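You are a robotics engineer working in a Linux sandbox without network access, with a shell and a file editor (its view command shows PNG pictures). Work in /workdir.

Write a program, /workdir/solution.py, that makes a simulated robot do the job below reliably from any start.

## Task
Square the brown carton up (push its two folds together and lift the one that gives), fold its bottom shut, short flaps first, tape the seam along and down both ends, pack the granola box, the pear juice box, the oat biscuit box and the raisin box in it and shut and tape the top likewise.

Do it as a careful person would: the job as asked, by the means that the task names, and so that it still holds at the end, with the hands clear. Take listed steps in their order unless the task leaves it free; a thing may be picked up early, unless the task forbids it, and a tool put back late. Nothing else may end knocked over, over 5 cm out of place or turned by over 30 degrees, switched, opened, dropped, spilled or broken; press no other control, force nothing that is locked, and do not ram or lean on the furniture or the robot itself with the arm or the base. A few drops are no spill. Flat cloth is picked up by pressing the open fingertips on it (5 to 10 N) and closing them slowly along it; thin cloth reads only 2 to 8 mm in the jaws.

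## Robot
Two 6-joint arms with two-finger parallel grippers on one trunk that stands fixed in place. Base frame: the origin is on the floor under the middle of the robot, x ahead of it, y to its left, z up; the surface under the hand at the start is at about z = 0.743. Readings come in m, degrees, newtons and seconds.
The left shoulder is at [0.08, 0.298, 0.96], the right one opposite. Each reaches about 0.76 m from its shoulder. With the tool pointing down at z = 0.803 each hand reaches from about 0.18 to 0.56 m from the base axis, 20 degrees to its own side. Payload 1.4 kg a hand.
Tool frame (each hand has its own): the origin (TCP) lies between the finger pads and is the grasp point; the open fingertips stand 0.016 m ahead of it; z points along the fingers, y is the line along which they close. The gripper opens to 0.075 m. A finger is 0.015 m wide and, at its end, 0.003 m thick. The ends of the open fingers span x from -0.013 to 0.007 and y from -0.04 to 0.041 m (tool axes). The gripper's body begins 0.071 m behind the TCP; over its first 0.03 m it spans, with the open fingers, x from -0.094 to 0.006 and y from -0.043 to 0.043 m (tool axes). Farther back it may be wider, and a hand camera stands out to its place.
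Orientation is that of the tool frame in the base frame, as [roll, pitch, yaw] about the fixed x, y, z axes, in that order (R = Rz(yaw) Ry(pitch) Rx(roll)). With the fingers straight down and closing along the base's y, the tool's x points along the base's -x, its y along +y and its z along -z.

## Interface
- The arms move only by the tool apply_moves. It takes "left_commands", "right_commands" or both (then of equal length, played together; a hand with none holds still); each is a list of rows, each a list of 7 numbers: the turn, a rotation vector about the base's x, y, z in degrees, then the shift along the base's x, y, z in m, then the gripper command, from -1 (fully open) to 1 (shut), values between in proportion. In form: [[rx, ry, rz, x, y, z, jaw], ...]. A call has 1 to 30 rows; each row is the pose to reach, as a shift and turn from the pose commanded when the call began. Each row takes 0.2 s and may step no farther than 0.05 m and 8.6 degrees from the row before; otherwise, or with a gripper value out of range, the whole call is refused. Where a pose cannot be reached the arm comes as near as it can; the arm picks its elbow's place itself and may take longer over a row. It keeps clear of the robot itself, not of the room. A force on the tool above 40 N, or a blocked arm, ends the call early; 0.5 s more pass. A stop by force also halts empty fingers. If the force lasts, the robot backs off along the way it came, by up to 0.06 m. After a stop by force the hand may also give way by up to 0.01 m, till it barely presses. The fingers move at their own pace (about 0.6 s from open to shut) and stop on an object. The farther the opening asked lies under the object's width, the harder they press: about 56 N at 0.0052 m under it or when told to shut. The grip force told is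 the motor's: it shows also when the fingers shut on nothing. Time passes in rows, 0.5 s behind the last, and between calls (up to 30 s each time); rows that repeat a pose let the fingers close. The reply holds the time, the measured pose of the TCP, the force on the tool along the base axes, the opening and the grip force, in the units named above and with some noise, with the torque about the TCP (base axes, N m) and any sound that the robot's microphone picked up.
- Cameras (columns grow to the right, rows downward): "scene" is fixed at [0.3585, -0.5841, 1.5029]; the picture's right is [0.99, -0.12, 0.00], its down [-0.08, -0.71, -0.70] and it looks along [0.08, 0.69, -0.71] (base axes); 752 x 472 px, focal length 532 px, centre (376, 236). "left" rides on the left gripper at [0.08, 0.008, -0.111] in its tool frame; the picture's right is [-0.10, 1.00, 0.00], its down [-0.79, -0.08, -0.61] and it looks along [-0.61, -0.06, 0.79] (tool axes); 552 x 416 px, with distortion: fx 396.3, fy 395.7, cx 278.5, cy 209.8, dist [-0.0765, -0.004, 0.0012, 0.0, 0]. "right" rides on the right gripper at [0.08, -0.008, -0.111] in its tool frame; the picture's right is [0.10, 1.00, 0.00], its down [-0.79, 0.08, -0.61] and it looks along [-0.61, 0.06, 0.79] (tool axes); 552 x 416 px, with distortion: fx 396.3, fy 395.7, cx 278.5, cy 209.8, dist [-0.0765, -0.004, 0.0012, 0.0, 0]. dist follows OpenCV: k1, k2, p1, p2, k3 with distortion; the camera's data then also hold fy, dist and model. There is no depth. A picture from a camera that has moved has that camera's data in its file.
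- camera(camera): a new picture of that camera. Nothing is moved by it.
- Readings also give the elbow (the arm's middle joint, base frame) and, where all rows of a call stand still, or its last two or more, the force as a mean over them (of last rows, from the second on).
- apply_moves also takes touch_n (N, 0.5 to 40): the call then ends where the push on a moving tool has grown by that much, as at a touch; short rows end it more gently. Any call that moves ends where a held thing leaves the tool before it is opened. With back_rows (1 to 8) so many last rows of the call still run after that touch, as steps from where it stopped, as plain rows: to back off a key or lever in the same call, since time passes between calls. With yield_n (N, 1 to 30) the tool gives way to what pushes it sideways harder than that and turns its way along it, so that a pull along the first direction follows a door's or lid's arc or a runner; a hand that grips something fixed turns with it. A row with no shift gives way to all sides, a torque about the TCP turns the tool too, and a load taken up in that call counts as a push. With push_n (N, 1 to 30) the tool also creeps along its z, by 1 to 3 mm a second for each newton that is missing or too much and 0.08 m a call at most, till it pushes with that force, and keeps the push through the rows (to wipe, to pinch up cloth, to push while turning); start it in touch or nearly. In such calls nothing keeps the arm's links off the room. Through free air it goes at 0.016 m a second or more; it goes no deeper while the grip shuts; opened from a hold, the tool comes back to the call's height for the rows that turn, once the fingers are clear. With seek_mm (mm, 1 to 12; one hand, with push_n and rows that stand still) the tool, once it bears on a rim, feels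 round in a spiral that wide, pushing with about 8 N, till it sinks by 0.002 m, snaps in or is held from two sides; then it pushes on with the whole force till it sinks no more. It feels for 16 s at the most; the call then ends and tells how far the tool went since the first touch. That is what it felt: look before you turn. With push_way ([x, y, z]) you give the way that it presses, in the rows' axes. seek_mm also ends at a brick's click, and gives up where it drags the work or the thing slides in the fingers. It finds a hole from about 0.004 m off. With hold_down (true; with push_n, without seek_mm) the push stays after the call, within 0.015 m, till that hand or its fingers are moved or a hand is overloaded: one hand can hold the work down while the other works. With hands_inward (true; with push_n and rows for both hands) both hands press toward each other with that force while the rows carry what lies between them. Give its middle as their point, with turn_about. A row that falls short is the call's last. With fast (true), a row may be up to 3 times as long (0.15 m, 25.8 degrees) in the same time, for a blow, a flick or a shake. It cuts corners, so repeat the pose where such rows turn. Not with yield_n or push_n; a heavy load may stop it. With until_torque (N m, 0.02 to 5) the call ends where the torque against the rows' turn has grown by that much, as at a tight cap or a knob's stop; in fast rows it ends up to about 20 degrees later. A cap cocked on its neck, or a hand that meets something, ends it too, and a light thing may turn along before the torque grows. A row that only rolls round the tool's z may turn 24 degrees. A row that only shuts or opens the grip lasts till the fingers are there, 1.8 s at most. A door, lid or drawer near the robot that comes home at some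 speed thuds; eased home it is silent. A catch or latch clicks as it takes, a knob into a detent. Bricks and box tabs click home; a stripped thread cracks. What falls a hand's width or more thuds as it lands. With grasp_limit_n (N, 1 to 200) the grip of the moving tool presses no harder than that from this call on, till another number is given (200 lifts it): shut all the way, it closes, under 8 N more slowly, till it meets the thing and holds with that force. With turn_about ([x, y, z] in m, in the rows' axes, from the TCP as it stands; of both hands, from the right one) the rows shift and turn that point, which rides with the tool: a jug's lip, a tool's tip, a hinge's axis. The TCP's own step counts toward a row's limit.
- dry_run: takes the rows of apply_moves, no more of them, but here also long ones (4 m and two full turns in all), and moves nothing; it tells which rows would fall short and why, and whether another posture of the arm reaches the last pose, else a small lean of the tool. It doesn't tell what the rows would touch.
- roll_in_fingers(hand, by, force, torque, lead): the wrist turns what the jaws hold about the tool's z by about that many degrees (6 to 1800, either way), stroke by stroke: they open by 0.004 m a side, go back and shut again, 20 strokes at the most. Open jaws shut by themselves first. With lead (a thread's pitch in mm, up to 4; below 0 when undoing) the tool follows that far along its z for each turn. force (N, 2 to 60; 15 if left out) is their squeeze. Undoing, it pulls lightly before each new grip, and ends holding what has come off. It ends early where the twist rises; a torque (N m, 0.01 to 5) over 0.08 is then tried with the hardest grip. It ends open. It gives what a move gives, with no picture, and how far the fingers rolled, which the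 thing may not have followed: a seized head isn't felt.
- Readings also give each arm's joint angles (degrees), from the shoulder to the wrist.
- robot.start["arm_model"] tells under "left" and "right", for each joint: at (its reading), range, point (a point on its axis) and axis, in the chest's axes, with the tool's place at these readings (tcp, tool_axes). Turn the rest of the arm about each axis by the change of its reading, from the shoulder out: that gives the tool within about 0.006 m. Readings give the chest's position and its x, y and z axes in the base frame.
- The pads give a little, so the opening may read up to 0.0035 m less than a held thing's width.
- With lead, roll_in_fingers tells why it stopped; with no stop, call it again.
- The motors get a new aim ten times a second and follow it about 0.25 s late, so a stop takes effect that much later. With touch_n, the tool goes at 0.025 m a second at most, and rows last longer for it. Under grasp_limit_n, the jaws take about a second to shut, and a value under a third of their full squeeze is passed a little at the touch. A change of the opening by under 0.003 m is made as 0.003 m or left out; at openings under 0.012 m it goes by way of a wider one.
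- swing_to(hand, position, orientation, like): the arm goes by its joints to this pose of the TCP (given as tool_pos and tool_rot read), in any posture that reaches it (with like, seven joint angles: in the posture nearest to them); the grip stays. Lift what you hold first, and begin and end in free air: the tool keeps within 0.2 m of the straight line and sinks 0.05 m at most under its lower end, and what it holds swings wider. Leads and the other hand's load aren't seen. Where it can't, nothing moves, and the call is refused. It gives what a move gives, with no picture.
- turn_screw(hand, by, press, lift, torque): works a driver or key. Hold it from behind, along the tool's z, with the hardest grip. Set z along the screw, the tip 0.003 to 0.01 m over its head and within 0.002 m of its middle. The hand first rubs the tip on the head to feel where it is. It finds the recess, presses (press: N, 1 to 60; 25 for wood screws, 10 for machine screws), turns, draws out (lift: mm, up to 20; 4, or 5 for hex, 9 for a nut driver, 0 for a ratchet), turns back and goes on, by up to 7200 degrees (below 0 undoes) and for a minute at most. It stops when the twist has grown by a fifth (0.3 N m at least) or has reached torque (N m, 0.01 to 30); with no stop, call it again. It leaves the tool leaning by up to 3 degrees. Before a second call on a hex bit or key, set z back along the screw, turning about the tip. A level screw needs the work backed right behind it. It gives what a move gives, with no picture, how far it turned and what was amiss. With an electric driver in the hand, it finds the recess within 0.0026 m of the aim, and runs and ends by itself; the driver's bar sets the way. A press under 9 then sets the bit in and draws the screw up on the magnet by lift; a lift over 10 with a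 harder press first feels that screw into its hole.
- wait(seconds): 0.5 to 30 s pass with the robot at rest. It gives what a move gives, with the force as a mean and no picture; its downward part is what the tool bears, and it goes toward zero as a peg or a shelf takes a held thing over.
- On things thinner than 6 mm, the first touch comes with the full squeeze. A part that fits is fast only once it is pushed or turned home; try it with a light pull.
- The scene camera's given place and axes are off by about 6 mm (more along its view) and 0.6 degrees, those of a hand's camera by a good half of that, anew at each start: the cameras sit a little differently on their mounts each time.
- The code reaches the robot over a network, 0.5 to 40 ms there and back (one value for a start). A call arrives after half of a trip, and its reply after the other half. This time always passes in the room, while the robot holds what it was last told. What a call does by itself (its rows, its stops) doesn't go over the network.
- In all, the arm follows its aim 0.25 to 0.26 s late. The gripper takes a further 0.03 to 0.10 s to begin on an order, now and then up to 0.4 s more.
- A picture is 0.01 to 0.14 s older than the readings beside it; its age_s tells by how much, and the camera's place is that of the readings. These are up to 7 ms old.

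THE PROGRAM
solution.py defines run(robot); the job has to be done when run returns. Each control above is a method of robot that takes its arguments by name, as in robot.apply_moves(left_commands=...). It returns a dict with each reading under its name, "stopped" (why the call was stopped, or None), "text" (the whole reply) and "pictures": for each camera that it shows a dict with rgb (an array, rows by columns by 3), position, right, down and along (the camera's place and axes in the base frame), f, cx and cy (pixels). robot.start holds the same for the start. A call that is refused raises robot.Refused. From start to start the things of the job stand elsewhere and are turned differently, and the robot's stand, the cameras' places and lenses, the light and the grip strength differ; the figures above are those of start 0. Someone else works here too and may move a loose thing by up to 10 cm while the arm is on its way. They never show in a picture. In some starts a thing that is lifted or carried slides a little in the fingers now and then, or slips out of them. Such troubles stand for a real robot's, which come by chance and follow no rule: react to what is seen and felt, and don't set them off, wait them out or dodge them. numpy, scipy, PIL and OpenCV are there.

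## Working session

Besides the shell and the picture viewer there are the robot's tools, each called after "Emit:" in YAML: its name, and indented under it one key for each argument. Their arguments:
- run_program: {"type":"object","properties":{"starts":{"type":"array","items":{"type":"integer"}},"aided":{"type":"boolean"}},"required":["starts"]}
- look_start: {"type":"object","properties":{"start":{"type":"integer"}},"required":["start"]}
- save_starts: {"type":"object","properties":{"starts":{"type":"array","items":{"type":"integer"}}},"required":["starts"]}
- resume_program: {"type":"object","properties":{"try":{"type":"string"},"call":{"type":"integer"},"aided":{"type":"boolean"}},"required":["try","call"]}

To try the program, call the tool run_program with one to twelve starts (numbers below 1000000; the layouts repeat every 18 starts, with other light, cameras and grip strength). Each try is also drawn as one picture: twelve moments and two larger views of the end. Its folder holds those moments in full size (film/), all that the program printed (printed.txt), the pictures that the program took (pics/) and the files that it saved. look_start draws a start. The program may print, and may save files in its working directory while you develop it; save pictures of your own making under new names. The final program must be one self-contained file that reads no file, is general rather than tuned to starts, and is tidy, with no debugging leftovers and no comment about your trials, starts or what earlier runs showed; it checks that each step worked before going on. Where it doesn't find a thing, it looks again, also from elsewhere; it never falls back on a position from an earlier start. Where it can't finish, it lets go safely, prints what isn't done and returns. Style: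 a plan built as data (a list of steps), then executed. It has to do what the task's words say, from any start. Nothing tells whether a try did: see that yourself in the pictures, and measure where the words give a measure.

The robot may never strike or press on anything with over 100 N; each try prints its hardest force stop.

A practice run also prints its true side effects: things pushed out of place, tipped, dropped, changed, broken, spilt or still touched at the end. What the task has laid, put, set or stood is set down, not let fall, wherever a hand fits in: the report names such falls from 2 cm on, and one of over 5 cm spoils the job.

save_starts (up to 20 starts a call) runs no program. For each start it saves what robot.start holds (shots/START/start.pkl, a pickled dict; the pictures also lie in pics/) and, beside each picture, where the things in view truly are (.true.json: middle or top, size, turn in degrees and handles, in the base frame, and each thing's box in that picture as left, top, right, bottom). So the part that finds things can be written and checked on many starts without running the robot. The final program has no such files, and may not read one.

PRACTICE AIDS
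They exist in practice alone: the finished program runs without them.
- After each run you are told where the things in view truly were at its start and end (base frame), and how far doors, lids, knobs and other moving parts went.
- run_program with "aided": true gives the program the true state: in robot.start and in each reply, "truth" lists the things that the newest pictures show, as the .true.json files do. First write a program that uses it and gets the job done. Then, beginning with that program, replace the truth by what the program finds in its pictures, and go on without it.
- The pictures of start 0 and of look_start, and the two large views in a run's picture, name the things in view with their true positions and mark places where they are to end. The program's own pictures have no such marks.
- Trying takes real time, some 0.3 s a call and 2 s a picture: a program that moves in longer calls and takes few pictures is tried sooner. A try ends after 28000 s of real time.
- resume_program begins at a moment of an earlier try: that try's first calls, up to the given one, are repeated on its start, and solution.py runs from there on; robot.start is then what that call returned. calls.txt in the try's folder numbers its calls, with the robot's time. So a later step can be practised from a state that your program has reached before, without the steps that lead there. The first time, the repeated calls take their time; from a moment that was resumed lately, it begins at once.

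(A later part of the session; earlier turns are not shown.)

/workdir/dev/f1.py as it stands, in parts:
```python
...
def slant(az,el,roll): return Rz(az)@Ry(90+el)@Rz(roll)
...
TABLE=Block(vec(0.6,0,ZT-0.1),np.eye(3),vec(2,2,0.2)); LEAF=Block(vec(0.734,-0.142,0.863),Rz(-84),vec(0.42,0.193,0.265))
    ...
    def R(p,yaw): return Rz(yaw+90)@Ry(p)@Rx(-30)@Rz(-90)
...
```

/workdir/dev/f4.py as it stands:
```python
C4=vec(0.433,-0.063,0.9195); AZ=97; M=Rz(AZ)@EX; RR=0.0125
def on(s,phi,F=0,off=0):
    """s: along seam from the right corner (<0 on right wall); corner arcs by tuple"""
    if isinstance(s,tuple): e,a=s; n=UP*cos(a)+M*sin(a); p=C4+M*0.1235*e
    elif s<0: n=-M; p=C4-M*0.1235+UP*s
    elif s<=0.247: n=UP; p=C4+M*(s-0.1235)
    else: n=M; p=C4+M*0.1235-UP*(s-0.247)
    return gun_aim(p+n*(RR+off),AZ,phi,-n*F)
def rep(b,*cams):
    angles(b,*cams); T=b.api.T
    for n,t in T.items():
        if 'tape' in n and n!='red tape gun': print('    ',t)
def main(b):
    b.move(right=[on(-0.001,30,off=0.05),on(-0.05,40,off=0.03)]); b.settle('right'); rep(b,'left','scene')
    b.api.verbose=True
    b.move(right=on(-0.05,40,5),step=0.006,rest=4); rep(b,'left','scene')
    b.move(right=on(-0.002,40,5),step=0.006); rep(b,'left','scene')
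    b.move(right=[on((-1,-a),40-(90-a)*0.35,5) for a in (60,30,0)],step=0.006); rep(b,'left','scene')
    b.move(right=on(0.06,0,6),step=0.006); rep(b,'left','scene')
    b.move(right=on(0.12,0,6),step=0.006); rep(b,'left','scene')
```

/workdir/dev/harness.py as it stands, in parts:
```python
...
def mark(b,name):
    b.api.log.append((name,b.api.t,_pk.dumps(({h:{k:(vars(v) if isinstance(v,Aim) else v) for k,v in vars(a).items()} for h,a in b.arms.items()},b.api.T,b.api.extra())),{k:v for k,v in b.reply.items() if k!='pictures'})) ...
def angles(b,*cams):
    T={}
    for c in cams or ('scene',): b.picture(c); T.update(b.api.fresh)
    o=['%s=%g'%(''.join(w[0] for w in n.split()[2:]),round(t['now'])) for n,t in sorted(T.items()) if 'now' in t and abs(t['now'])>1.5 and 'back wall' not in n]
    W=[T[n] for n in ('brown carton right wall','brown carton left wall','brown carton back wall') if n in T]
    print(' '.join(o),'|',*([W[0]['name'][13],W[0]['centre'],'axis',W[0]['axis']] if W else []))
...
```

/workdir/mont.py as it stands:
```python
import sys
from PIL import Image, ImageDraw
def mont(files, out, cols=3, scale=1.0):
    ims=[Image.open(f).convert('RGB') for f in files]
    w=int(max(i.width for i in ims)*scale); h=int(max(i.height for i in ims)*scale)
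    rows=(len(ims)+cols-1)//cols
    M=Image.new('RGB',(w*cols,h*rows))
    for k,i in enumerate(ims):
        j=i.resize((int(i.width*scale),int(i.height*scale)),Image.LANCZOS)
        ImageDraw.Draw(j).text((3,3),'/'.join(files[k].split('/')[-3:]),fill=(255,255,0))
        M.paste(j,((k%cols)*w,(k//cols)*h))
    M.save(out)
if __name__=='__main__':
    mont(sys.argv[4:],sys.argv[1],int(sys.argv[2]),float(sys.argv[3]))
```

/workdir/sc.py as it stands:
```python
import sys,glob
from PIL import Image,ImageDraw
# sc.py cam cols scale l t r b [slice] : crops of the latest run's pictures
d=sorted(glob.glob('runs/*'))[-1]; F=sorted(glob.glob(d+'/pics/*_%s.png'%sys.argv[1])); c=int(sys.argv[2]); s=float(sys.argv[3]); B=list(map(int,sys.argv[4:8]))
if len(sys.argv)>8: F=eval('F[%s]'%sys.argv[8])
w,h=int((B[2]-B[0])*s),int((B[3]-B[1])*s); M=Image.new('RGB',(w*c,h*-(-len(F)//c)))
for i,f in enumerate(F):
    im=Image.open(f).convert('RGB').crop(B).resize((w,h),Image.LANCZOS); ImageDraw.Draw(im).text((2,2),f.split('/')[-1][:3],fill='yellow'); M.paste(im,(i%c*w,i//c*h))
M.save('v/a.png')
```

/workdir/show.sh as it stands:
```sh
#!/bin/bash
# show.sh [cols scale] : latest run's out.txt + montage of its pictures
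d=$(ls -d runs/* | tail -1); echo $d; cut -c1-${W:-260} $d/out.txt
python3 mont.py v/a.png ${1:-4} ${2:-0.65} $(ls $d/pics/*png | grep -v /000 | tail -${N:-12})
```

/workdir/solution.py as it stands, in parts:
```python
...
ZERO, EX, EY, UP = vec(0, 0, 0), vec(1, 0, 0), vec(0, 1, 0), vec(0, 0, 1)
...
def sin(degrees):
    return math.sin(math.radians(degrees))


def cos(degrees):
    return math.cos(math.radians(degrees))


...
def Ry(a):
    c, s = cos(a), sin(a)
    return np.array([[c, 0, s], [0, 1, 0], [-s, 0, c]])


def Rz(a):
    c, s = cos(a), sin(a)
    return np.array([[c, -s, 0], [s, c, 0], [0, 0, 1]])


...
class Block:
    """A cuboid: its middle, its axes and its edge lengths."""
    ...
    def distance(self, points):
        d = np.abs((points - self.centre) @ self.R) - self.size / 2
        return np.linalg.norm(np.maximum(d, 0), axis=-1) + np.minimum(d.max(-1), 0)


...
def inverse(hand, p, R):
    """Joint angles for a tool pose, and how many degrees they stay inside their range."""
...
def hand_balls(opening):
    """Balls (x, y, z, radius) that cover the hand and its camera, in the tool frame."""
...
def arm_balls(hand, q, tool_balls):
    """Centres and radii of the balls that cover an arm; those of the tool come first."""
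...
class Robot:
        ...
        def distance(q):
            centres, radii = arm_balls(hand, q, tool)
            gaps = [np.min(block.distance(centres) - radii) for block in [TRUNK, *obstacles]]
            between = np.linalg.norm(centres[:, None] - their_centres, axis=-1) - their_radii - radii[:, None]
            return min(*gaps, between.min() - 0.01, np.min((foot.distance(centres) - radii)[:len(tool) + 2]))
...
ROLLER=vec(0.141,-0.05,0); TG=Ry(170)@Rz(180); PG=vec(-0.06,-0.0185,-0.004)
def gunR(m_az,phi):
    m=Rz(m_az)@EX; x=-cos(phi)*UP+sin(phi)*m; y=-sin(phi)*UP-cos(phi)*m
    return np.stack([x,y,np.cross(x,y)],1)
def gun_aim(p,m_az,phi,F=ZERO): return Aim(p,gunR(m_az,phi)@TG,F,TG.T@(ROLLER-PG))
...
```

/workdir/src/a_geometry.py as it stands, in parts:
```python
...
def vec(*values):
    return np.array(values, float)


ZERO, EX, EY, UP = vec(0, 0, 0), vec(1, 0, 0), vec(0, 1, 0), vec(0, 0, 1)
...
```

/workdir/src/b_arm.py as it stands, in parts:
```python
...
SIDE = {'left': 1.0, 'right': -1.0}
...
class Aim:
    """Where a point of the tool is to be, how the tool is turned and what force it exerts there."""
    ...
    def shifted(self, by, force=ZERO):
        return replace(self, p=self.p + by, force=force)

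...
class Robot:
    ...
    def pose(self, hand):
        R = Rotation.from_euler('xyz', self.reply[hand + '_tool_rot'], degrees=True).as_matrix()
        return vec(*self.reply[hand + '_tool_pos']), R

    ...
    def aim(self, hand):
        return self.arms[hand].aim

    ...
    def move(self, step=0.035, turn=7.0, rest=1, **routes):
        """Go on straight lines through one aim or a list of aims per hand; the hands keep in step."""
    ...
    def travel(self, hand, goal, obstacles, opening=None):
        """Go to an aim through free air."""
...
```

View /workdir/v/a.png

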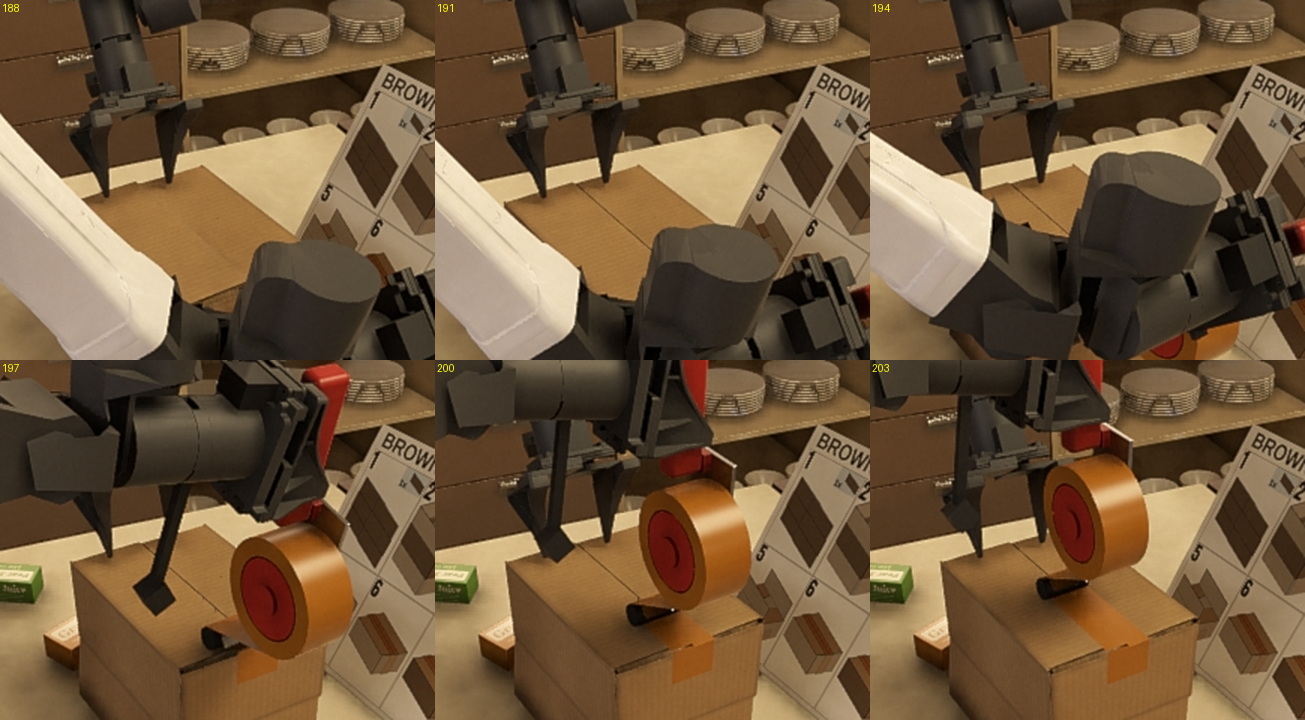

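```bash
cd /workdir && cat > dev/f5.py <<'E'
def main(b):
    b.api.verbose=True
    b.move(right=on(0.14,0,8),step=0.006)
    b.move(left=b.aim('left').shifted(UP*0.03),step=0.01); b.move(left=Aim(vec(0.40,0.33,0.95),slant(-30,70,0))); b.move(left=Aim(vec(0.30,0.52,0.95),slant(30,80,0))); rep(b,'scene'); mark(b,'free')
    b.move(right=on(0.19,-10,8),step=0.006); rep(b,'scene')
    b.move(right=on(0.235,-25,6),step=0.006); rep(b,'scene'); mark(b,'top')
    b.move(right=[on(0.246,-30,3)]+[on((1,a),-30-a*0.3,1) for a in (30,60,90)],step=0.006); rep(b,'scene')
    b.move(right=on(0.247+0.055,-57,1),step=0.006); rep(b,'scene'); mark(b,'down')
    for phi in (-45,-35,-25,-15,-5): b.move(right=on(0.247+0.055,phi,0,off=max(0,(phi+37)*0.0003)),turn=4); rep(b,'scene')
    b.move(right=b.aim('right').shifted(M*0.03),step=0.008); rep(b,'scene')
    b.move(right=b.aim('right').shifted(UP*0.12),step=0.015); rep(b,'scene')
E
python3 mk.py f1,f3,f4,f5 034 end
```

```text
runs/034_start14 ['170']
n.py", line 299, in move
    self.play(paths, rest)
    ~~~~~~~~~^^^^^^^^^^^^^
  File "/workdir/solution.py", line 259, in play
    marks[hand] = [arm.command] + arm.commands(path + path[-1:] * (count - len(path)))
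                                  ~~~~~~~~~~~~^^^^^^^^^^^^^^^^^^^^^^^^^^^^^^^^^^^^^^^^
  File "/workdir/solution.py", line 213, in commands
    joints = [self.solve(aim) for aim in path]
              ~~~~~~~~~~^^^^^
  File "/workdir/solution.py", line 208, in solve
    raise Failed(f'the {self.hand} hand cannot reach {aim.p.round(3)} (joints {q.round()})')
solution.Failed: the right hand cannot reach [0.417 0.071 0.923] (joints [ 72.  70.  14.  26.  72. -34.])

== mark end 231.2
```

```bash
cd /workdir && cat > /tmp/r.py <<'E'
import sys; sys.path.insert(0,'/workdir')
from solution import *
import solution as S
def sl(p,az,phi):
    a=gun_aim(p,az,phi); q,s=inverse('right',a.tcp,a.R); return min(s,(q[2]-45)/1.5)
for z in (0.92,0.835):
  print('z',z)
  for az in (90,105,120,135,150,165,180):
    M=Rz(az)@EX; out=[]
    for x in (0.34,0.38,0.42,0.46,0.5):
        row=[]
        for y in (-0.3,-0.24,-0.18,-0.12,-0.06,0,0.06):
            c=vec(x,y,z)
            s=min(max(min(sl(c-M*0.136-UP*d,az,p) for d in (0,0.055)) for p in (5,20,35,50,65)),min(max(sl(c+M*u+UP*0.012,az,p) for p in (-30,-15,0,15,30)) for u in (-.12,0,.12)),min(sl(c+M*0.136-UP*d,az,-50) for d in (0,0.055)))
            row.append('%3d'%s if s>0 else '  .')
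        out.append(''.join(row))
    print(az,' |'.join(out))
E
python3 /tmp/r.py
```

```text
z 0.92
90  13 10  8  0  .  .  . | 18 15 12  3  .  .  . | 23 19 16  0  .  .  . | 28 23 16  .  .  .  . | 32 24 10  .  .  .  .
105  16 14 13 12 10  .  . | 23 21 18 17 11  .  . | 30 27 24 21  9  .  . | 36 32 29 23  6  .  . | 30 36 32 20  0  .  .
120  15 18 18 19 19 17  . | 18 26 25 24 24 17  . | 19 29 32 30 29 17  . | 21 30 35 36 30 15  . | 15 23 28 31 28 13  .
135   9 14 22 25 26 28 23 |  9 15 24 32 33 33 24 |  7 14 24 33 34 34 24 |  2 15 21 25 27 26 24 |  .  3 12 16 18 17 15
150   .  9 14 21 30 36 34 |  .  8 11 19 29 29 26 |  .  .  9 18 21 20 18 |  .  .  0  8 10 10  6 |  .  .  .  .  .  .  .
165   .  .  4  9 15 23 20 |  .  .  .  7 13 13  9 |  .  .  .  .  .  .  . |  .  .  .  .  .  .  . |  .  .  .  .  .  .  .
180   .  .  .  .  0  3  . |  .  .  .  .  .  .  . |  .  .  .  .  .  .  . |  .  .  .  .  .  .  . |  .  .  .  .  .  .  .
z 0.835
90  13 10  8  5  .  .  . | 18 15 12 10  .  .  . | 23 19 16 11  .  .  . | 28 23 20  6  .  .  . | 32 27 18  .  .  .  .
105  16 14 13 12 12  .  . | 23 21 18 17 16  .  . | 27 27 24 21 18  .  . | 26 32 29 26 15  .  . | 27 34 33 27 11  .  .
120   9 18 18 19 19 19  6 |  8 21 25 24 24 23  6 |  9 22 29 30 29 24  5 | 12 21 28 35 34 23  3 | 16 21 28 35 34 20  .
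135   .  5 17 25 26 28 29 |  .  2 15 26 32 33 31 |  .  2 15 23 30 38 31 |  .  4 17 22 29 37 30 |  .  7 17 22 29 28 26
150   .  .  0 11 23 28 34 |  .  .  .  9 20 25 32 |  .  .  .  8 18 24 29 |  .  .  .  9 17 22 19 |  .  .  .  9 11 10  7
165   .  .  .  .  4 16 21 |  .  .  .  .  1 14 20 |  .  .  .  .  0 14 11 |  .  .  .  .  0  .  . |  .  .  .  .  .  .  .
180   .  .  .  .  .  .  8 |  .  .  .  .  .  .  . |  .  .  .  .  .  .  . |  .  .  .  .  .  .  . |  .  .  .  .  .  .  .
```

```bash
cd /workdir && python3 - <<'E'
s=open('dev/f5.py').read()
s=s.replace("""    b.move(right=on(0.14,0,8),step=0.006)
    b.move(left=b.aim('left').shifted(UP*0.03),step=0.01); b.move""","""    global C4
    b.move(right=on(0.12,0,4),step=0.006)
    b.move(left=b.aim('left').shifted(UP*0.03),step=0.01); rep(b,'left','scene')
    L=Aim(C4+M*0.125-UP*0.085,slant(AZ-180,45,0))
    b.move(left=[L.shifted(M*0.04+UP*0.11),L.shifted(M*0.02)]); b.move(left=L.shifted(-M*0.1,-M*4),step=0.006); C4=C4-M*0.1; rep(b,'left','scene')
    w=b.api.T; C4[:2]=(vec(*w['brown carton left wall']['centre'])+vec(*w['brown carton right wall']['centre']))[:2]/2 if not hasattr(b.api.api,'fake') else C4[:2]; print(C4,w['brown carton']['yaw'])
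    b.move""")
open('dev/f5.py','w').write(s)
E
python3 mk.py f1,f3,f4,f5 034 end
```

```text
runs/034_start14 ['170']
kinematics ok
```

Emit:
resume_program:
  try: "runs/034_start14"
  call: 170
  aided: true

```text
start 14: the program ran to its end; ended at 267 s after 33 calls; force stops 0; side effects: bp gun is still touched; picture: runs/035_start14/film.png
truly, at the start (base frame, m): brown carton middle [0.406, -0.132, 0.732], turned -104.0 degrees; granola box middle [0.365, 0.134, 0.749], turned 25.0 degrees; brown carton inside top [0.362, -0.121, 0.819], turned -104.0 degrees; pear juice box middle [0.308, 0.313, 0.749], turned 147.0 degrees; oat biscuit box middle [0.606, 0.206, 0.746], turned 83.0 degrees; raisin box middle [0.521, 0.278, 0.743], turned 93.0 degrees; brown carton left bottom flap middle [0.327, -0.076, 0.739], turned to 0.0 degrees (shut 90.0, open 0.0); brown carton front bottom flap middle [0.315, -0.109, 0.732], turned to 0.0 degrees (shut 90.0, open 0.0); brown carton left wall middle [0.414, -0.098, 0.739], turned to 2.0 degrees (shut 90.0, open 0.0); brown carton back bottom flap middle [0.272, -0.274, 0.742], turned to 0.0 degrees (shut 90.0, open 0.0); brown carton right bottom flap middle [0.267, -0.309, 0.735], turned to -0.0 degrees (shut 90.0, open 0.0); brown carton back wall middle [0.363, -0.297, 0.742], turned to 178.0 degrees (shut 90.0, open 0.0); brown carton left top flap middle [0.502, -0.121, 0.739], turned to 0.0 degrees (shut 90.0, open 0.0); brown carton front top flap middle [0.497, -0.156, 0.732], turned to 0.0 degrees (shut 90.0, open 0.0); brown carton right wall middle [0.355, -0.331, 0.735], turned to 2.0 degrees (shut 90.0, open 0.0); brown carton back top flap middle [0.454, -0.32, 0.742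], turned to 0.0 degrees (shut 90.0, open 0.0)
truly, at the end (base frame, m): brown carton middle [0.38, -0.281, 0.867], turned -75.0 degrees; granola box middle [0.365, 0.135, 0.749], turned 24.0 degrees; brown carton inside top [0.464, -0.259, 0.912], turned -75.0 degrees; pear juice box middle [0.308, 0.313, 0.749], turned 147.0 degrees; oat biscuit box middle [0.606, 0.206, 0.746], turned 83.0 degrees; raisin box middle [0.521, 0.278, 0.743], turned 93.0 degrees; red tape gun middle [0.425, -0.023, 1.133], turned -143.0 degrees; brown carton left bottom flap middle [0.444, -0.187, 0.91], turned to 95.9 degrees (shut 90.0, open 0.0); brown carton left wall middle [0.435, -0.145, 0.867], turned to 87.7 degrees (shut 90.0, open 0.0); brown carton back bottom flap middle [0.508, -0.255, 0.918], turned to 90.4 degrees (shut 90.0, open 0.0); brown carton front bottom flap middle [0.422, -0.27, 0.918], turned to 90.4 degrees (shut 90.0, open 0.0); brown carton back wall middle [0.55, -0.244, 0.867], turned to 92.3 degrees (shut 90.0, open 0.0); brown carton left top flap middle [0.435, -0.145, 0.777], turned to 0.6 degrees (shut 90.0, open 0.0); brown carton right bottom flap middle [0.487, -0.339, 0.91], turned to 95.5 degrees (shut 90.0, open 0.0)
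truly, parts that move: brown carton left bottom flap turns from 90 (shut) to 0 (open) degrees: 0 at the start, 0 to 96.5 on the way, 95.9 at the end; brown carton front bottom flap turns from 90 (shut) to 0 (open) degrees: 0 at the start, 0 to 90.4 on the way, 90.4 at the end; brown carton left wall turns from 90 (shut) to 0 (open) degrees: 2 at the start, 2 to 87.7 on the way, 87.7 at the end; brown carton back bottom flap turns from 90 (shut) to 0 (open) degrees: 0 at the start, 0 to 90.4 on the way, 90.4 at the end; brown carton right bottom flap turns from 90 (shut) to 0 (open) degrees: -0 at the start, -0 to 96.2 on the way, 95.5 at the end; brown carton back wall turns from 90 (shut) to 0 (open) degrees: 178 at the start, 92.3 to 178 on the way, 92.3 at the end; brown carton left top flap turns from 90 (shut) to 0 (open) degrees: 0 at the start, 0 to 0.6 on the way, 0.6 at the end; brown carton front top flap turns from 90 (shut) to 0 (open) degrees: 0 at the start, -6.8 to 0.3 on the way, -0.7 at the end
```

```bash
cd /workdir && N=0 W=190 ./show.sh 4 0.6 2>/dev/null | grep -v ' l \['; python3 sc.py scene 5 1.1 220 40 520 300
```

```text
runs/035_start14
  t=232.1 r [ 0.44  -0.068  0.934] err [ 7. -2.  2.] lag [ 0.2 -0.4  0.2  0.4 -0.5 -0.7] F [-2.6, -2.3, -0.7] op 0.0217
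bbf=90 fbf=90 lbf=96 lw=88 rbf=96 rw=88 | r [0.446, -0.184, 0.867] axis [0.0, 0.0, 1.0]
   !! apply_moves ['heard: rip, snap, rip']
bbf=90 fbf=90 lbf=96 lw=88 rbf=96 rw=88 | r [0.467, -0.283, 0.867] axis [0.0, 0.0, 1.0]
[ 0.445 -0.162  0.919] -80.0
bbf=90 fbf=90 lbf=96 lw=88 rbf=96 rw=88 | r [0.467, -0.283, 0.867] axis [0.0, 0.0, 1.0]
== mark free 246.7
  t=248.5 r [ 0.44  -0.076  0.934] err [ 3. 21.  2.] lag [-0.3  0.6  1.5  4.7  0.9 -2.6] F [-1.3, -2.4, 0.5] op 0.0217
bbf=90 fbf=90 lbf=96 lw=88 rbf=96 rw=88 | r [0.467, -0.283, 0.867] axis [0.0, 0.0, 1.0]
   !! apply_moves ['heard: rip']
  t=250.9 r [ 0.437 -0.053  0.935] err [ 6. -1.  3.] lag [ 0.3  0.9  0.4  0.6 -0.9  1.3] F [-1.6, -5.3, 0.3] op 0.0217
bbf=90 fbf=90 lbf=96 lw=88 rbf=96 rw=88 | r [0.467, -0.283, 0.867] axis [0.0, 0.0, 1.0]
== mark top 250.9
  t=253.2 r [ 0.433 -0.032  0.921] err [ 4. -5.  1.] lag [-0.1 -1.1 -0.4 -2.1  2.  -3.7] F [-1.5, -6.8, -3.9] op 0.0217
   !! apply_moves ['heard: rip']
  t=256.0 r [ 0.434 -0.041  0.914] err [  6. -14.  49.] lag [-0.8  1.1  1.2 -2.2  1.4  4.7] F [0.4, 3.5, 7.7] op 0.0217
== mark down 256.0
  t=257.6 r [ 0.436 -0.046  0.916] err [  7. -18.  51.] lag [-0.8  1.5  0.5 -1.2 -0.2  7.5] F [0.4, 5.9, 7.4] op 0.0217
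  t=258.9 r [ 0.441 -0.045  0.918] err [ 13. -18.  54.] lag [-0.5  1.5  1.2  0.  -2.   7.5] F [-0.2, 4.3, 8.8] op 0.0217
  t=260.3 r [ 0.452 -0.024  0.92 ] err [24. -1. 56.] lag [ 0.   1.9  1.6  0.8 -1.2  4.8] F [-0.2, 3.6, 7.9] op 0.022
bbf=90 btf=2 fbf=90 lbf=96 lw=88 rbf=96 rw=88 | r [0.469, -0.282, 0.897] axis [-0.02, 0.13, 0.99]
   !! apply_moves ['heard: rip, snap']
  t=261.7 r [ 0.437 -0.015  0.869] err [10.  6.  5.] lag [ 0.3 -1.4 -0.9 -2.4  1.  -0.8] F [2.1, 4.2, -4.1] op 0.0217
  t=263.1 r [ 0.434 -0.015  0.866] err [6. 2. 1.] lag [ 0.1 -1.9 -0.7 -4.2  0.5 -0.4] F [3.0, 3.7, -2.7] op 0.0217
  t=264.6 r [0.429 0.017 0.867] err [6. 5. 2.] lag [ 0.2 -1.2 -1.8 -2.9  1.1 -0.6] F [-2.6, -4.7, -5.8] op 0.0217
  t=267.0 r [0.431 0.02  0.994] err [ 7.  8. 10.] lag [ 0.1 -1.2 -0.6 -3.4  1.  -0.8] F [-3.2, -5.3, -8.4] op 0.0217
== mark end 267.0
```

View /workdir/v/a.png

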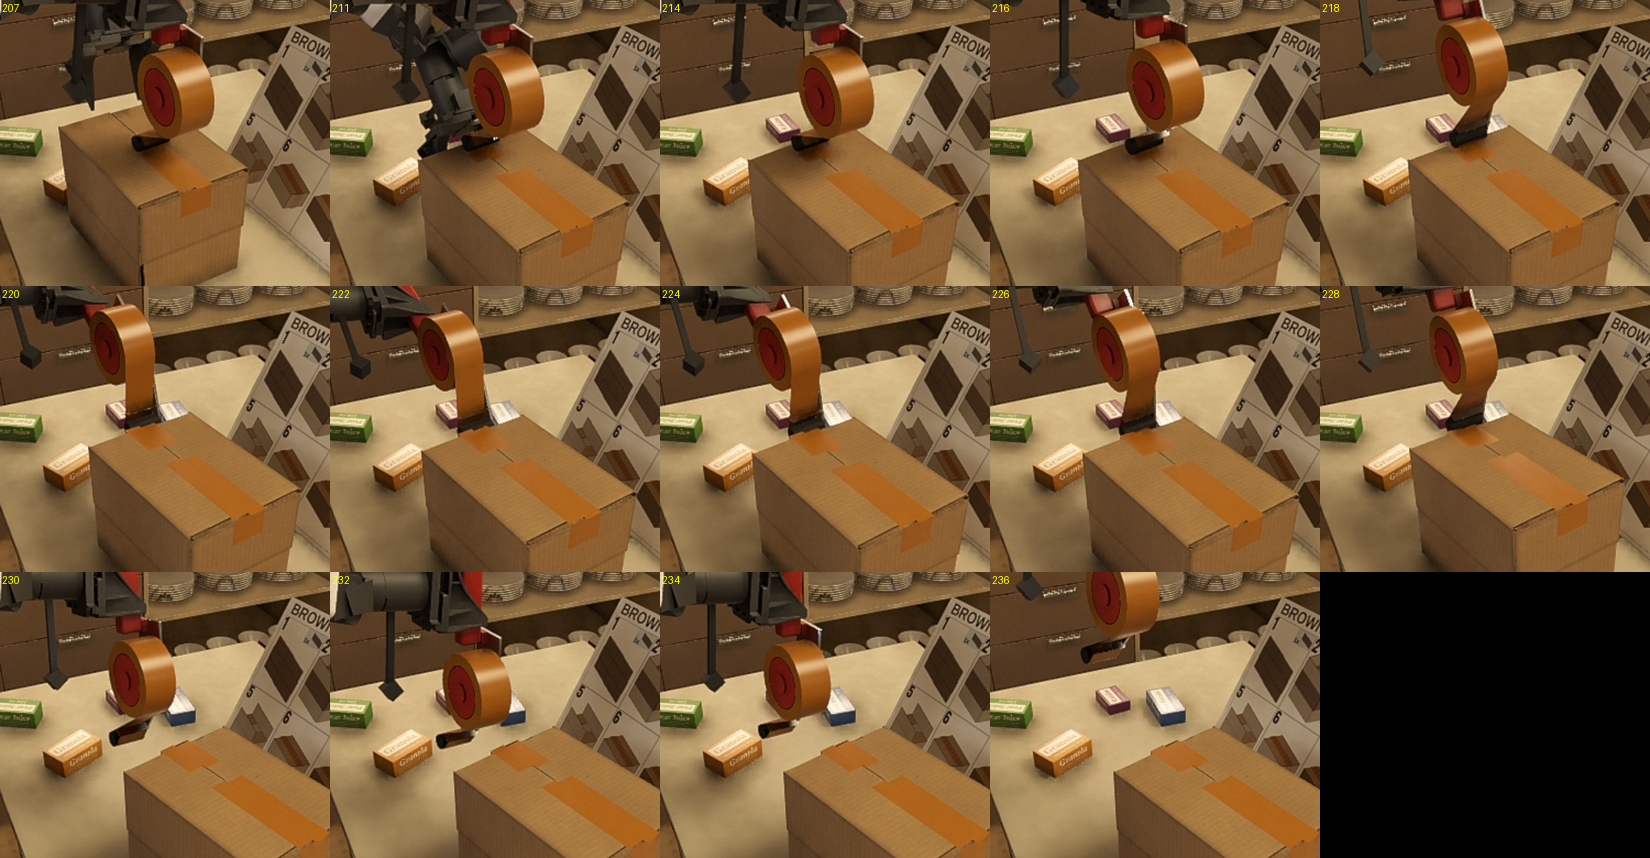

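```bash
cd /workdir
cat > /tmp/r.py <<'E'
import sys; sys.path.insert(0,'/workdir')
from solution import *
GB=[(.032+.027*cos(a),.0075+.027*sin(a),.036) for a in range(0,360,60)]+[(.135,-.045,.032),(.09,-.03,.032)]+[(x,-.0185,.02) for x in (-.14,-.11,-.08,-.04)]
def tb(T): return np.vstack([hand_balls(.022),[[*(T.T@(vec(x,y,0)-PG)),r] for x,y,r in GB]])
def ga(p,az,phi,T): return Aim(p,gunR(az,phi)@T,ZERO,T.T@(ROLLER-PG))
rng=np.random.default_rng(0)
for lean in (170,145):
 T=Ry(lean)@Rz(180); TB=tb(T)
 for z in (0.92,0.835):
  for az,x,y in ((90,.42,-.18),(105,.42,-.1),(105,.38,-.1),(120,.42,-.03),(120,.38,-.03),(135,.42,0),(135,.38,0),(135,.38,.06),(135,.42,.06),(150,.38,0),(150,.38,.06),(150,.42,0),(150,.42,.06),(160,.36,.03)):
    M=Rz(az)@EX; N=Rz(az-90)@EX; c=vec(x,y,z); P=[];Rr=[];sl=99
    for p,phi in ((c+UP*.012,10),(c+M*.06+UP*.012,10),(c+M*.12+UP*.012,-10),(c+M*.133+UP*.008,-30),(c+M*.136,-46),(c+M*.136-UP*.055,-46)):
        a=ga(p,az,phi,T); q,s=inverse('right',a.tcp,a.R); sl=min(sl,s,(q[2]-35)/1.5); cc,rr=arm_balls('right',q,TB); P.append(cc);Rr.append(rr)
    s0=max(min(inverse('right',a.tcp,a.R)[1] for a in (ga(c-M*.136-UP*d,az,p,T) for d in (0,.055))) for p in (10,25,40))
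    P=np.vstack(P);Rr=np.concatenate(Rr); box=Block(c-UP*.1,Rz(az),vec(.247,.177,.2)); best=(-1,)
    for i in range(2500):
        u=rng.uniform(-.06,.11); v=rng.choice([-.07,.07]); A,E,Ro=rng.uniform(-150,90),rng.uniform(15,90),rng.uniform(-180,180)
        a=Aim(c+M*u+N*v,slant(A,E,Ro)); q,s=inverse('left',a.tcp,a.R)
        if s<10 or q[2]<50: continue
        cc,rr=arm_balls('left',q,hand_balls(0)); d=(np.linalg.norm(cc[:,None]-P,axis=-1)-Rr-rr[:,None]).min()
        if (box.distance(cc)-rr)[rr>.015].min()<.004: continue
        if d>best[0]: best=(round(d,3),round(u,2),v,round(A),round(E),round(Ro))
    print(lean,z,az,x,y,'slack %d %d'%(s0,sl),*best)
E
python3 /tmp/r.py
```

```text
170 0.92 90 0.42 -0.18 slack 35 17 0.008 -0.05 -0.07 -33 20 120
170 0.92 105 0.42 -0.1 slack 42 22 -0.015 0.11 -0.07 -18 16 87
170 0.92 105 0.38 -0.1 slack 35 18 -0.021 0.1 0.07 -87 43 -12
170 0.92 120 0.42 -0.03 slack 53 30 -0.019 0.1 0.07 -65 50 -41
170 0.92 120 0.38 -0.03 slack 45 25 -0.007 0.11 0.07 -99 37 -165
170 0.92 135 0.42 0 slack 47 40 0.014 0.11 0.07 -97 18 -143
170 0.92 135 0.38 0 slack 48 35 0.02 0.1 0.07 -81 38 -162
170 0.92 135 0.38 0.06 slack 57 32 -0.014 0.1 0.07 -74 44 -3
170 0.92 135 0.42 0.06 slack 55 32 -0.013 0.06 0.07 -79 28 26
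170 0.92 150 0.38 0 slack 35 42 0.051 -0.06 0.07 -85 16 -82
170 0.92 150 0.38 0.06 slack 42 44 0.038 0.08 0.07 -92 19 -146
170 0.92 150 0.42 0 slack 34 42 0.051 -0.06 0.07 -96 23 18
170 0.92 150 0.42 0.06 slack 32 39 0.037 0.1 0.07 -91 20 -172
170 0.92 160 0.36 0.03 slack 31 36 0.05 -0.05 0.07 -91 24 -133
170 0.835 90 0.42 -0.18 slack 24 17 0.007 -0.05 -0.07 -13 21 131
170 0.835 105 0.42 -0.1 slack 32 22 -0.011 0.1 0.07 -94 38 -12
170 0.835 105 0.38 -0.1 slack 25 18 -0.002 0.11 0.07 -103 29 5
170 0.835 120 0.42 -0.03 slack 42 30 0.0 0.05 0.07 -92 27 -15
170 0.835 120 0.38 -0.03 slack 38 25 0.0 0.1 0.07 -85 43 -30
170 0.835 135 0.42 0 slack 47 39 0.034 0.11 0.07 -75 20 -51
170 0.835 135 0.38 0 slack 48 35 0.024 0.11 0.07 -67 28 -41
170 0.835 135 0.38 0.06 slack 48 35 -0.007 0.11 0.07 -71 23 -10
170 0.835 135 0.42 0.06 slack 52 39 -0.005 0.1 0.07 -64 30 -164
170 0.835 150 0.38 0 slack 35 28 0.051 -0.06 0.07 -99 15 2
170 0.835 150 0.38 0.06 slack 42 34 0.042 0.09 0.07 -101 23 -127
170 0.835 150 0.42 0 slack 34 27 0.051 -0.06 0.07 -95 39 -98
170 0.835 150 0.42 0.06 slack 41 33 0.033 0.08 0.07 -91 21 -154
170 0.835 160 0.36 0.03 slack 31 25 0.049 -0.05 0.07 -83 19 -88
145 0.92 90 0.42 -0.18 slack 47 -42 -0.001 0.1 -0.07 -44 19 90
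145 0.92 105 0.42 -0.1 slack 48 -36 -0.0 0.07 -0.07 -28 17 92
145 0.92 105 0.38 -0.1 slack 47 -37 -0.009 0.11 0.07 -77 32 -64
145 0.92 120 0.42 -0.03 slack 41 -21 -0.011 0.1 0.07 -91 29 -153
145 0.92 120 0.38 -0.03 slack 47 -24 -0.005 0.1 0.07 -84 29 32
145 0.92 135 0.42 0 slack 9 11 0.009 0.09 0.07 -103 32 170
145 0.92 135 0.38 0 slack 26 7 0.018 0.04 0.07 -103 17 -144
145 0.92 135 0.38 0.06 slack 23 -17 -0.018 0.04 0.07 -96 21 -106
145 0.92 135 0.42 0.06 slack 5 -14 -0.019 0.1 0.07 -60 29 2
145 0.92 150 0.38 0 slack -6 21 0.049 -0.05 0.07 -91 24 -121
145 0.92 150 0.38 0.06 slack -10 16 0.039 0.1 0.07 -96 21 -132
145 0.92 150 0.42 0 slack -25 11 0.051 -0.06 0.07 -90 19 -25
145 0.92 150 0.42 0.06 slack -28 4 0.037 0.08 0.07 -95 18 -128
145 0.92 160 0.36 0.03 slack -21 15 0.051 -0.06 0.07 -95 20 -88
145 0.835 90 0.42 -0.18 slack 45 -20 0.024 0.08 -0.07 -46 17 82
145 0.835 105 0.42 -0.1 slack 53 -14 -0.017 0.09 -0.07 -14 19 101
145 0.835 105 0.38 -0.1 slack 45 -15 -0.022 0.1 0.07 -95 18 -157
145 0.835 120 0.42 -0.03 slack 60 -7 -0.023 0.1 0.07 -74 20 -51
145 0.835 120 0.38 -0.03 slack 58 -14 -0.019 0.1 0.07 -87 18 -159
145 0.835 135 0.42 0 slack 40 26 0.006 0.1 0.07 -89 20 -164
145 0.835 135 0.38 0 slack 53 23 0.012 0.09 0.07 -115 20 129
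145 0.835 135 0.38 0.06 slack 55 0 -0.025 0.09 0.07 -111 25 126
145 0.835 135 0.42 0.06 slack 36 3 -0.025 0.11 0.07 -54 25 -55
145 0.835 150 0.38 0 slack 23 33 0.048 -0.05 0.07 -90 30 2
145 0.835 150 0.38 0.06 slack 19 33 0.039 0.1 0.07 -107 22 -162
145 0.835 150 0.42 0 slack 3 30 0.048 -0.05 0.07 -107 31 15
145 0.835 150 0.42 0.06 slack -6 25 0.03 0.05 0.07 -96 20 169
145 0.835 160 0.36 0.03 slack 7 33 0.052 -0.06 0.07 -91 23 -4
```

```bash
cd /workdir
cat > dev/f6.py <<'E'
def seq(L): return {h:[x[h] for x in L] for h in L[0]}
C6=vec(0.415,-0.071,0.914)
def stiffen(b,*hands,gain=0.6):
    for h in hands:
        arm=b.arms[h]; arm.trim=np.clip(arm.trim+gain*(arm.q-inverse(h,*b.pose(h))[0]),-vec(2,2,2,6,6,3),vec(2,2,2,6,6,3))
def thumb(a,psi=20,out=0.005,F=0,u=0.05,op=0.075,Fx=0,el=27):
    o={}; r=0.066-0.017*min(1,a/100)
    for h,s in SIDE.items():
        n=s*EY*cos(a)+UP*sin(a); d=UP*cos(a)-s*EY*sin(a)
        o[h]=Aim(C6+EX*(u-0.087)+s*EY*0.122+d*r+n*out,slant(-s*68,el,-s*psi),-n*F+EX*Fx,vec(-0.003,s*(op/2+0.002),0.014))
    return o
def main(b):
    obs=[TABLE,LEAF,Block(vec(0.415,-0.071,0.866),np.eye(3),vec(0.19,0.26,0.28))]
    for h in SIDE: b.travel(h,thumb(0,out=0.06)[h],obs,0.075)
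    angles(b,'left','right','scene')
    b.move(**thumb(0,out=0.012),step=0.015,rest=0)
    b.api.verbose=True
    for a in (20,60,108): b.move(**seq([thumb(a-20,F=4),thumb(a,F=5)]),step=0.01); angles(b,'left','scene')
    mark(b,'down')
    for psi,op in ((45,0.075),(70,0.075),(85,0.065),(100,0.05)):
        for arm in b.arms.values(): arm.opening=op
        b.move(**thumb(108,psi,F=7,op=op,Fx=2),step=0.01,turn=5); angles(b,'left','scene')
    b.api.wait(seconds=2); angles(b,'left','right','scene'); mark(b,'rolled')
    b.move(**{h:b.aim(h).shifted(-b.aim(h).R[:,2]*0.10) for h in SIDE},step=0.01); angles(b,'left','right','scene')
E
python3 mk.py f1,f6 024 end
```

```text
runs/024_start14 ['36']
kinematics ok
```

Emit:
resume_program:
  try: "runs/024_start14"
  call: 36
  aided: true

```text
start 14: the program ran to its end; ended at 86 s after 27 calls; force stops 0; side effects: bp carton left bottom is still touched; bp carton right bottom is still touched; bp carton front bottom is still touched; picture: runs/036_start14/film.png
truly, at the start (base frame, m): brown carton middle [0.406, -0.132, 0.732], turned -104.0 degrees; granola box middle [0.365, 0.134, 0.749], turned 25.0 degrees; brown carton inside top [0.362, -0.121, 0.819], turned -104.0 degrees; pear juice box middle [0.308, 0.313, 0.749], turned 147.0 degrees; oat biscuit box middle [0.606, 0.206, 0.746], turned 83.0 degrees; raisin box middle [0.521, 0.278, 0.743], turned 93.0 degrees; brown carton left bottom flap middle [0.327, -0.076, 0.739], turned to 0.0 degrees (shut 90.0, open 0.0); brown carton front bottom flap middle [0.315, -0.109, 0.732], turned to 0.0 degrees (shut 90.0, open 0.0); brown carton left wall middle [0.414, -0.098, 0.739], turned to 2.0 degrees (shut 90.0, open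 0.0); brown carton back bottom flap middle [0.272, -0.274, 0.742], turned to 0.0 degrees (shut 90.0, open 0.0); brown carton right bottom flap middle [0.267, -0.309, 0.735], turned to -0.0 degrees (shut 90.0, open 0.0); brown carton back wall middle [0.363, -0.297, 0.742], turned to 178.0 degrees (shut 90.0, open 0.0); brown carton left top flap middle [0.502, -0.121, 0.739], turned to 0.0 degrees (shut 90.0, open 0.0); brown carton front top flap middle [0.497, -0.156, 0.732], turned to 0.0 degrees (shut 90.0, open 0.0); brown carton right wall middle [0.355, -0.331, 0.735], turned to 2.0 degrees (shut 90.0, open 0.0); brown carton back top flap middle [0.454, -0.32, 0.742], turned to 0.0 degrees (shut 90.0, open 0.0)
truly, at the end (base frame, m): brown carton middle [0.347, -0.074, 0.881], turned -89.0 degrees; granola box middle [0.365, 0.135, 0.749], turned 24.0 degrees; pear juice box middle [0.308, 0.313, 0.749], turned 147.0 degrees; brown carton left bottom flap middle [0.435, 0.003, 0.918], turned to 93.6 degrees (shut 90.0, open 0.0); brown carton right bottom flap middle [0.44, -0.154, 0.918], turned to 92.9 degrees (shut 90.0, open 0.0); brown carton front bottom flap middle [0.387, -0.073, 0.956], turned to 51.2 degrees (shut 90.0, open 0.0); brown carton left wall middle [0.432, 0.046, 0.874], turned to 88.0 degrees (shut 90.0, open 0.0); brown carton right wall middle [0.435, -0.197, 0.874], turned to 88.0 degrees (shut 90.0, open 0.0); brown carton back bottom flap middle [0.529, -0.077, 0.96], turned to -1.3 degrees (shut 90.0, open 0.0); brown carton back wall middle [0.52, -0.077, 0.867], turned to 92.0 degrees (shut 90.0, open 0.0); brown carton left top flap middle [0.425, 0.046, 0.784], turned to 0.0 degrees (shut 90.0, open 0.0); brown carton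 right top flap middle [0.428, -0.198, 0.784], turned to 0.0 degrees (shut 90.0, open 0.0); brown carton front top flap middle [0.339, -0.074, 0.787], turned to -1.2 degrees (shut 90.0, open 0.0); leaflet middle [0.734, -0.142, 0.863], turned -84.0 degrees
truly, parts that move: brown carton left bottom flap turns from 90 (shut) to 0 (open) degrees: 0 at the start, 0 to 102.6 on the way, 93.6 at the end; brown carton front bottom flap turns from 90 (shut) to 0 (open) degrees: 0 at the start, -0.6 to 52.6 on the way, 51.2 at the end; brown carton left wall turns from 90 (shut) to 0 (open) degrees: 2 at the start, 2 to 89 on the way, 88 at the end; brown carton back bottom flap turns from 90 (shut) to 0 (open) degrees: 0 at the start, -1.7 to 1.5 on the way, -1.3 at the end; brown carton right bottom flap turns from 90 (shut) to 0 (open) degrees: -0 at the start, -0 to 101.6 on the way, 92.9 at the end; brown carton back wall turns from 90 (shut) to 0 (open) degrees: 178 at the start, 91 to 178 on the way, 92 at the end; brown carton left top flap turns from 90 (shut) to 0 (open) degrees: 0 at the start, 0 to 0 on the way, 0 at the end; brown carton front top flap turns from 90 (shut) to 0 (open) degrees: 0 at the start, -3.4 to 1.7 on the way, -1.2 at the end
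```

```bash
cd /workdir && N=0 W=190 ./show.sh 4 0.6 2>/dev/null; python3 sc.py scene 5 1.1 200 0 500 260
```

```text
runs/036_start14
ftf=2 lw=85 rw=85 | r [0.416, -0.193, 0.867] axis [0.0, 0.0, 1.0]
  t=73.5 l [0.376 0.037 0.97 ] err [-2.  2. -5.] lag [-1.2  0.4 -0.1 -1.5  3.  -0.5] F [-0.9, 8.3, 0.7] op 0.075
  t=73.5 r [ 0.372 -0.176  0.972] err [-6.  0. -3.] lag [ 1.4  0.7 -0.2  0.3 -2.3  0.5] F [3.2, -7.8, 2.6] op 0.075
lbf=14 lw=85 rbf=16 rw=85 | r [0.417, -0.195, 0.867] axis [0.0, 0.0, 1.0]
  t=75.5 l [0.389 0.016 0.949] err [11. 11.  2.] lag [-1.7  1.8  1.2  2.9  3.  -1.4] F [-0.8, 8.4, 9.6] op 0.075
  t=75.5 r [ 0.385 -0.159  0.945] err [  7. -12.  -1.] lag [ 1.7  1.6  0.4  4.2 -2.2  1.1] F [-0.6, -8.8, 7.3] op 0.075
bbf=-2 btf=5 ftf=-3 lbf=51 lw=87 rbf=63 rw=87 | r [0.425, -0.197, 0.867] axis [0.0, 0.0, 1.0]
  t=77.3 l [0.393 0.    0.929] err [15. -3. 25.] lag [-0.1  3.   2.4  8.4 -0.9 -0.9] F [0.4, 0.7, 13.0] op 0.075
  t=77.3 r [ 0.391 -0.144  0.927] err [13.  1. 24.] lag [0.6 2.7 2.4 6.3 4.9 0.4] F [-4.1, -2.3, 16.4] op 0.075
fbf=2 ftf=-2 lbf=88 lw=88 rbf=89 rw=88 | r [0.423, -0.197, 0.867] axis [0.0, 0.0, 1.0]
== mark down 77.3
  t=79.3 l [0.392 0.001 0.917] err [14. -2. 13.] lag [ 0.6  2.1  2.8  7.2 -5.  -5.4] F [-3.2, 1.0, 9.7] op 0.075
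  t=79.3 r [ 0.395 -0.145  0.917] err [17. -0. 13.] lag [-0.9  1.9  2.5  3.3  6.3  7.4] F [-4.2, -3.2, 10.0] op 0.075
btf=5 fbf=12 ftf=-3 lbf=101 lw=88 rbf=101 rw=88 | r [0.426, -0.197, 0.867] axis [0.0, 0.0, 1.0]
  t=81.1 l [0.391 0.004 0.911] err [13.  1.  7.] lag [ 0.6  2.   2.2  6.5 -4.  -0.4] F [-4.0, 1.2, 8.8] op 0.0745
  t=81.1 r [ 0.391 -0.146  0.91 ] err [13. -1.  7.] lag [-0.7  1.3  1.9  3.1  6.5  0.9] F [-5.5, 3.5, 6.6] op 0.0745
fbf=37 lbf=103 lw=89 rbf=102 rw=89 | r [0.423, -0.196, 0.867] axis [0.0, 0.0, 1.0]
  t=82.5 l [0.39  0.003 0.909] err [12.  0.  6.] lag [ 0.5  1.7  2.1  6.6 -4.7 -0.2] F [-3.0, -0.6, 7.3] op 0.0643
  t=82.5 r [ 0.386 -0.146  0.907] err [ 8. -1.  3.] lag [-0.6  1.5  1.1  2.4  6.7 -0.5] F [-4.3, 2.3, 8.5] op 0.0643
fbf=50 lbf=101 lw=89 rbf=101 rw=89 | r [0.424, -0.196, 0.867] axis [0.0, 0.0, 1.0]
   !! apply_moves ['stopped in row 4 (left hand): the held thing left the tool; the commanded pose is now the measured one']
  t=84.3 l [ 0.396 -0.001  0.926] err [18. -3. 22.] lag [ 0.7  2.9  2.6  9.6 -7.  -8.6] F [0.1, 1.5, 0.4] op 0.0478
  t=84.3 r [ 0.402 -0.146  0.924] err [24. -1. 21.] lag [-0.7  2.9  1.9  6.9 10.1  9.7] F [1.0, -1.8, -0.1] op 0.0475
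  File "solution.py", line 416, in run
    try: main(b)
         ~~~~^^^
  File "solution.py", line 481, in main
    b.move(**thumb(108,psi,F=7,op=op,Fx=2),step=0.01,turn=5); angles(b,'left','scene')
    ~~~~~~^^^^^^^^^^^^^^^^^^^^^^^^^^^^^^^^^^^^^^^^^^^^^^^^^^
  File "solution.py", line 299, in move
    self.play(paths, rest)
    ~~~~~~~~~^^^^^^^^^^^^^
  File "solution.py", line 277, in play
    raise Failed(f'the arms stopped short: {reason}')
<run_path>.Failed: the arms stopped short: stopped in row 4 (left hand): the held thing left the tool; the commanded pose is now the measured one

== mark end 86.3
```

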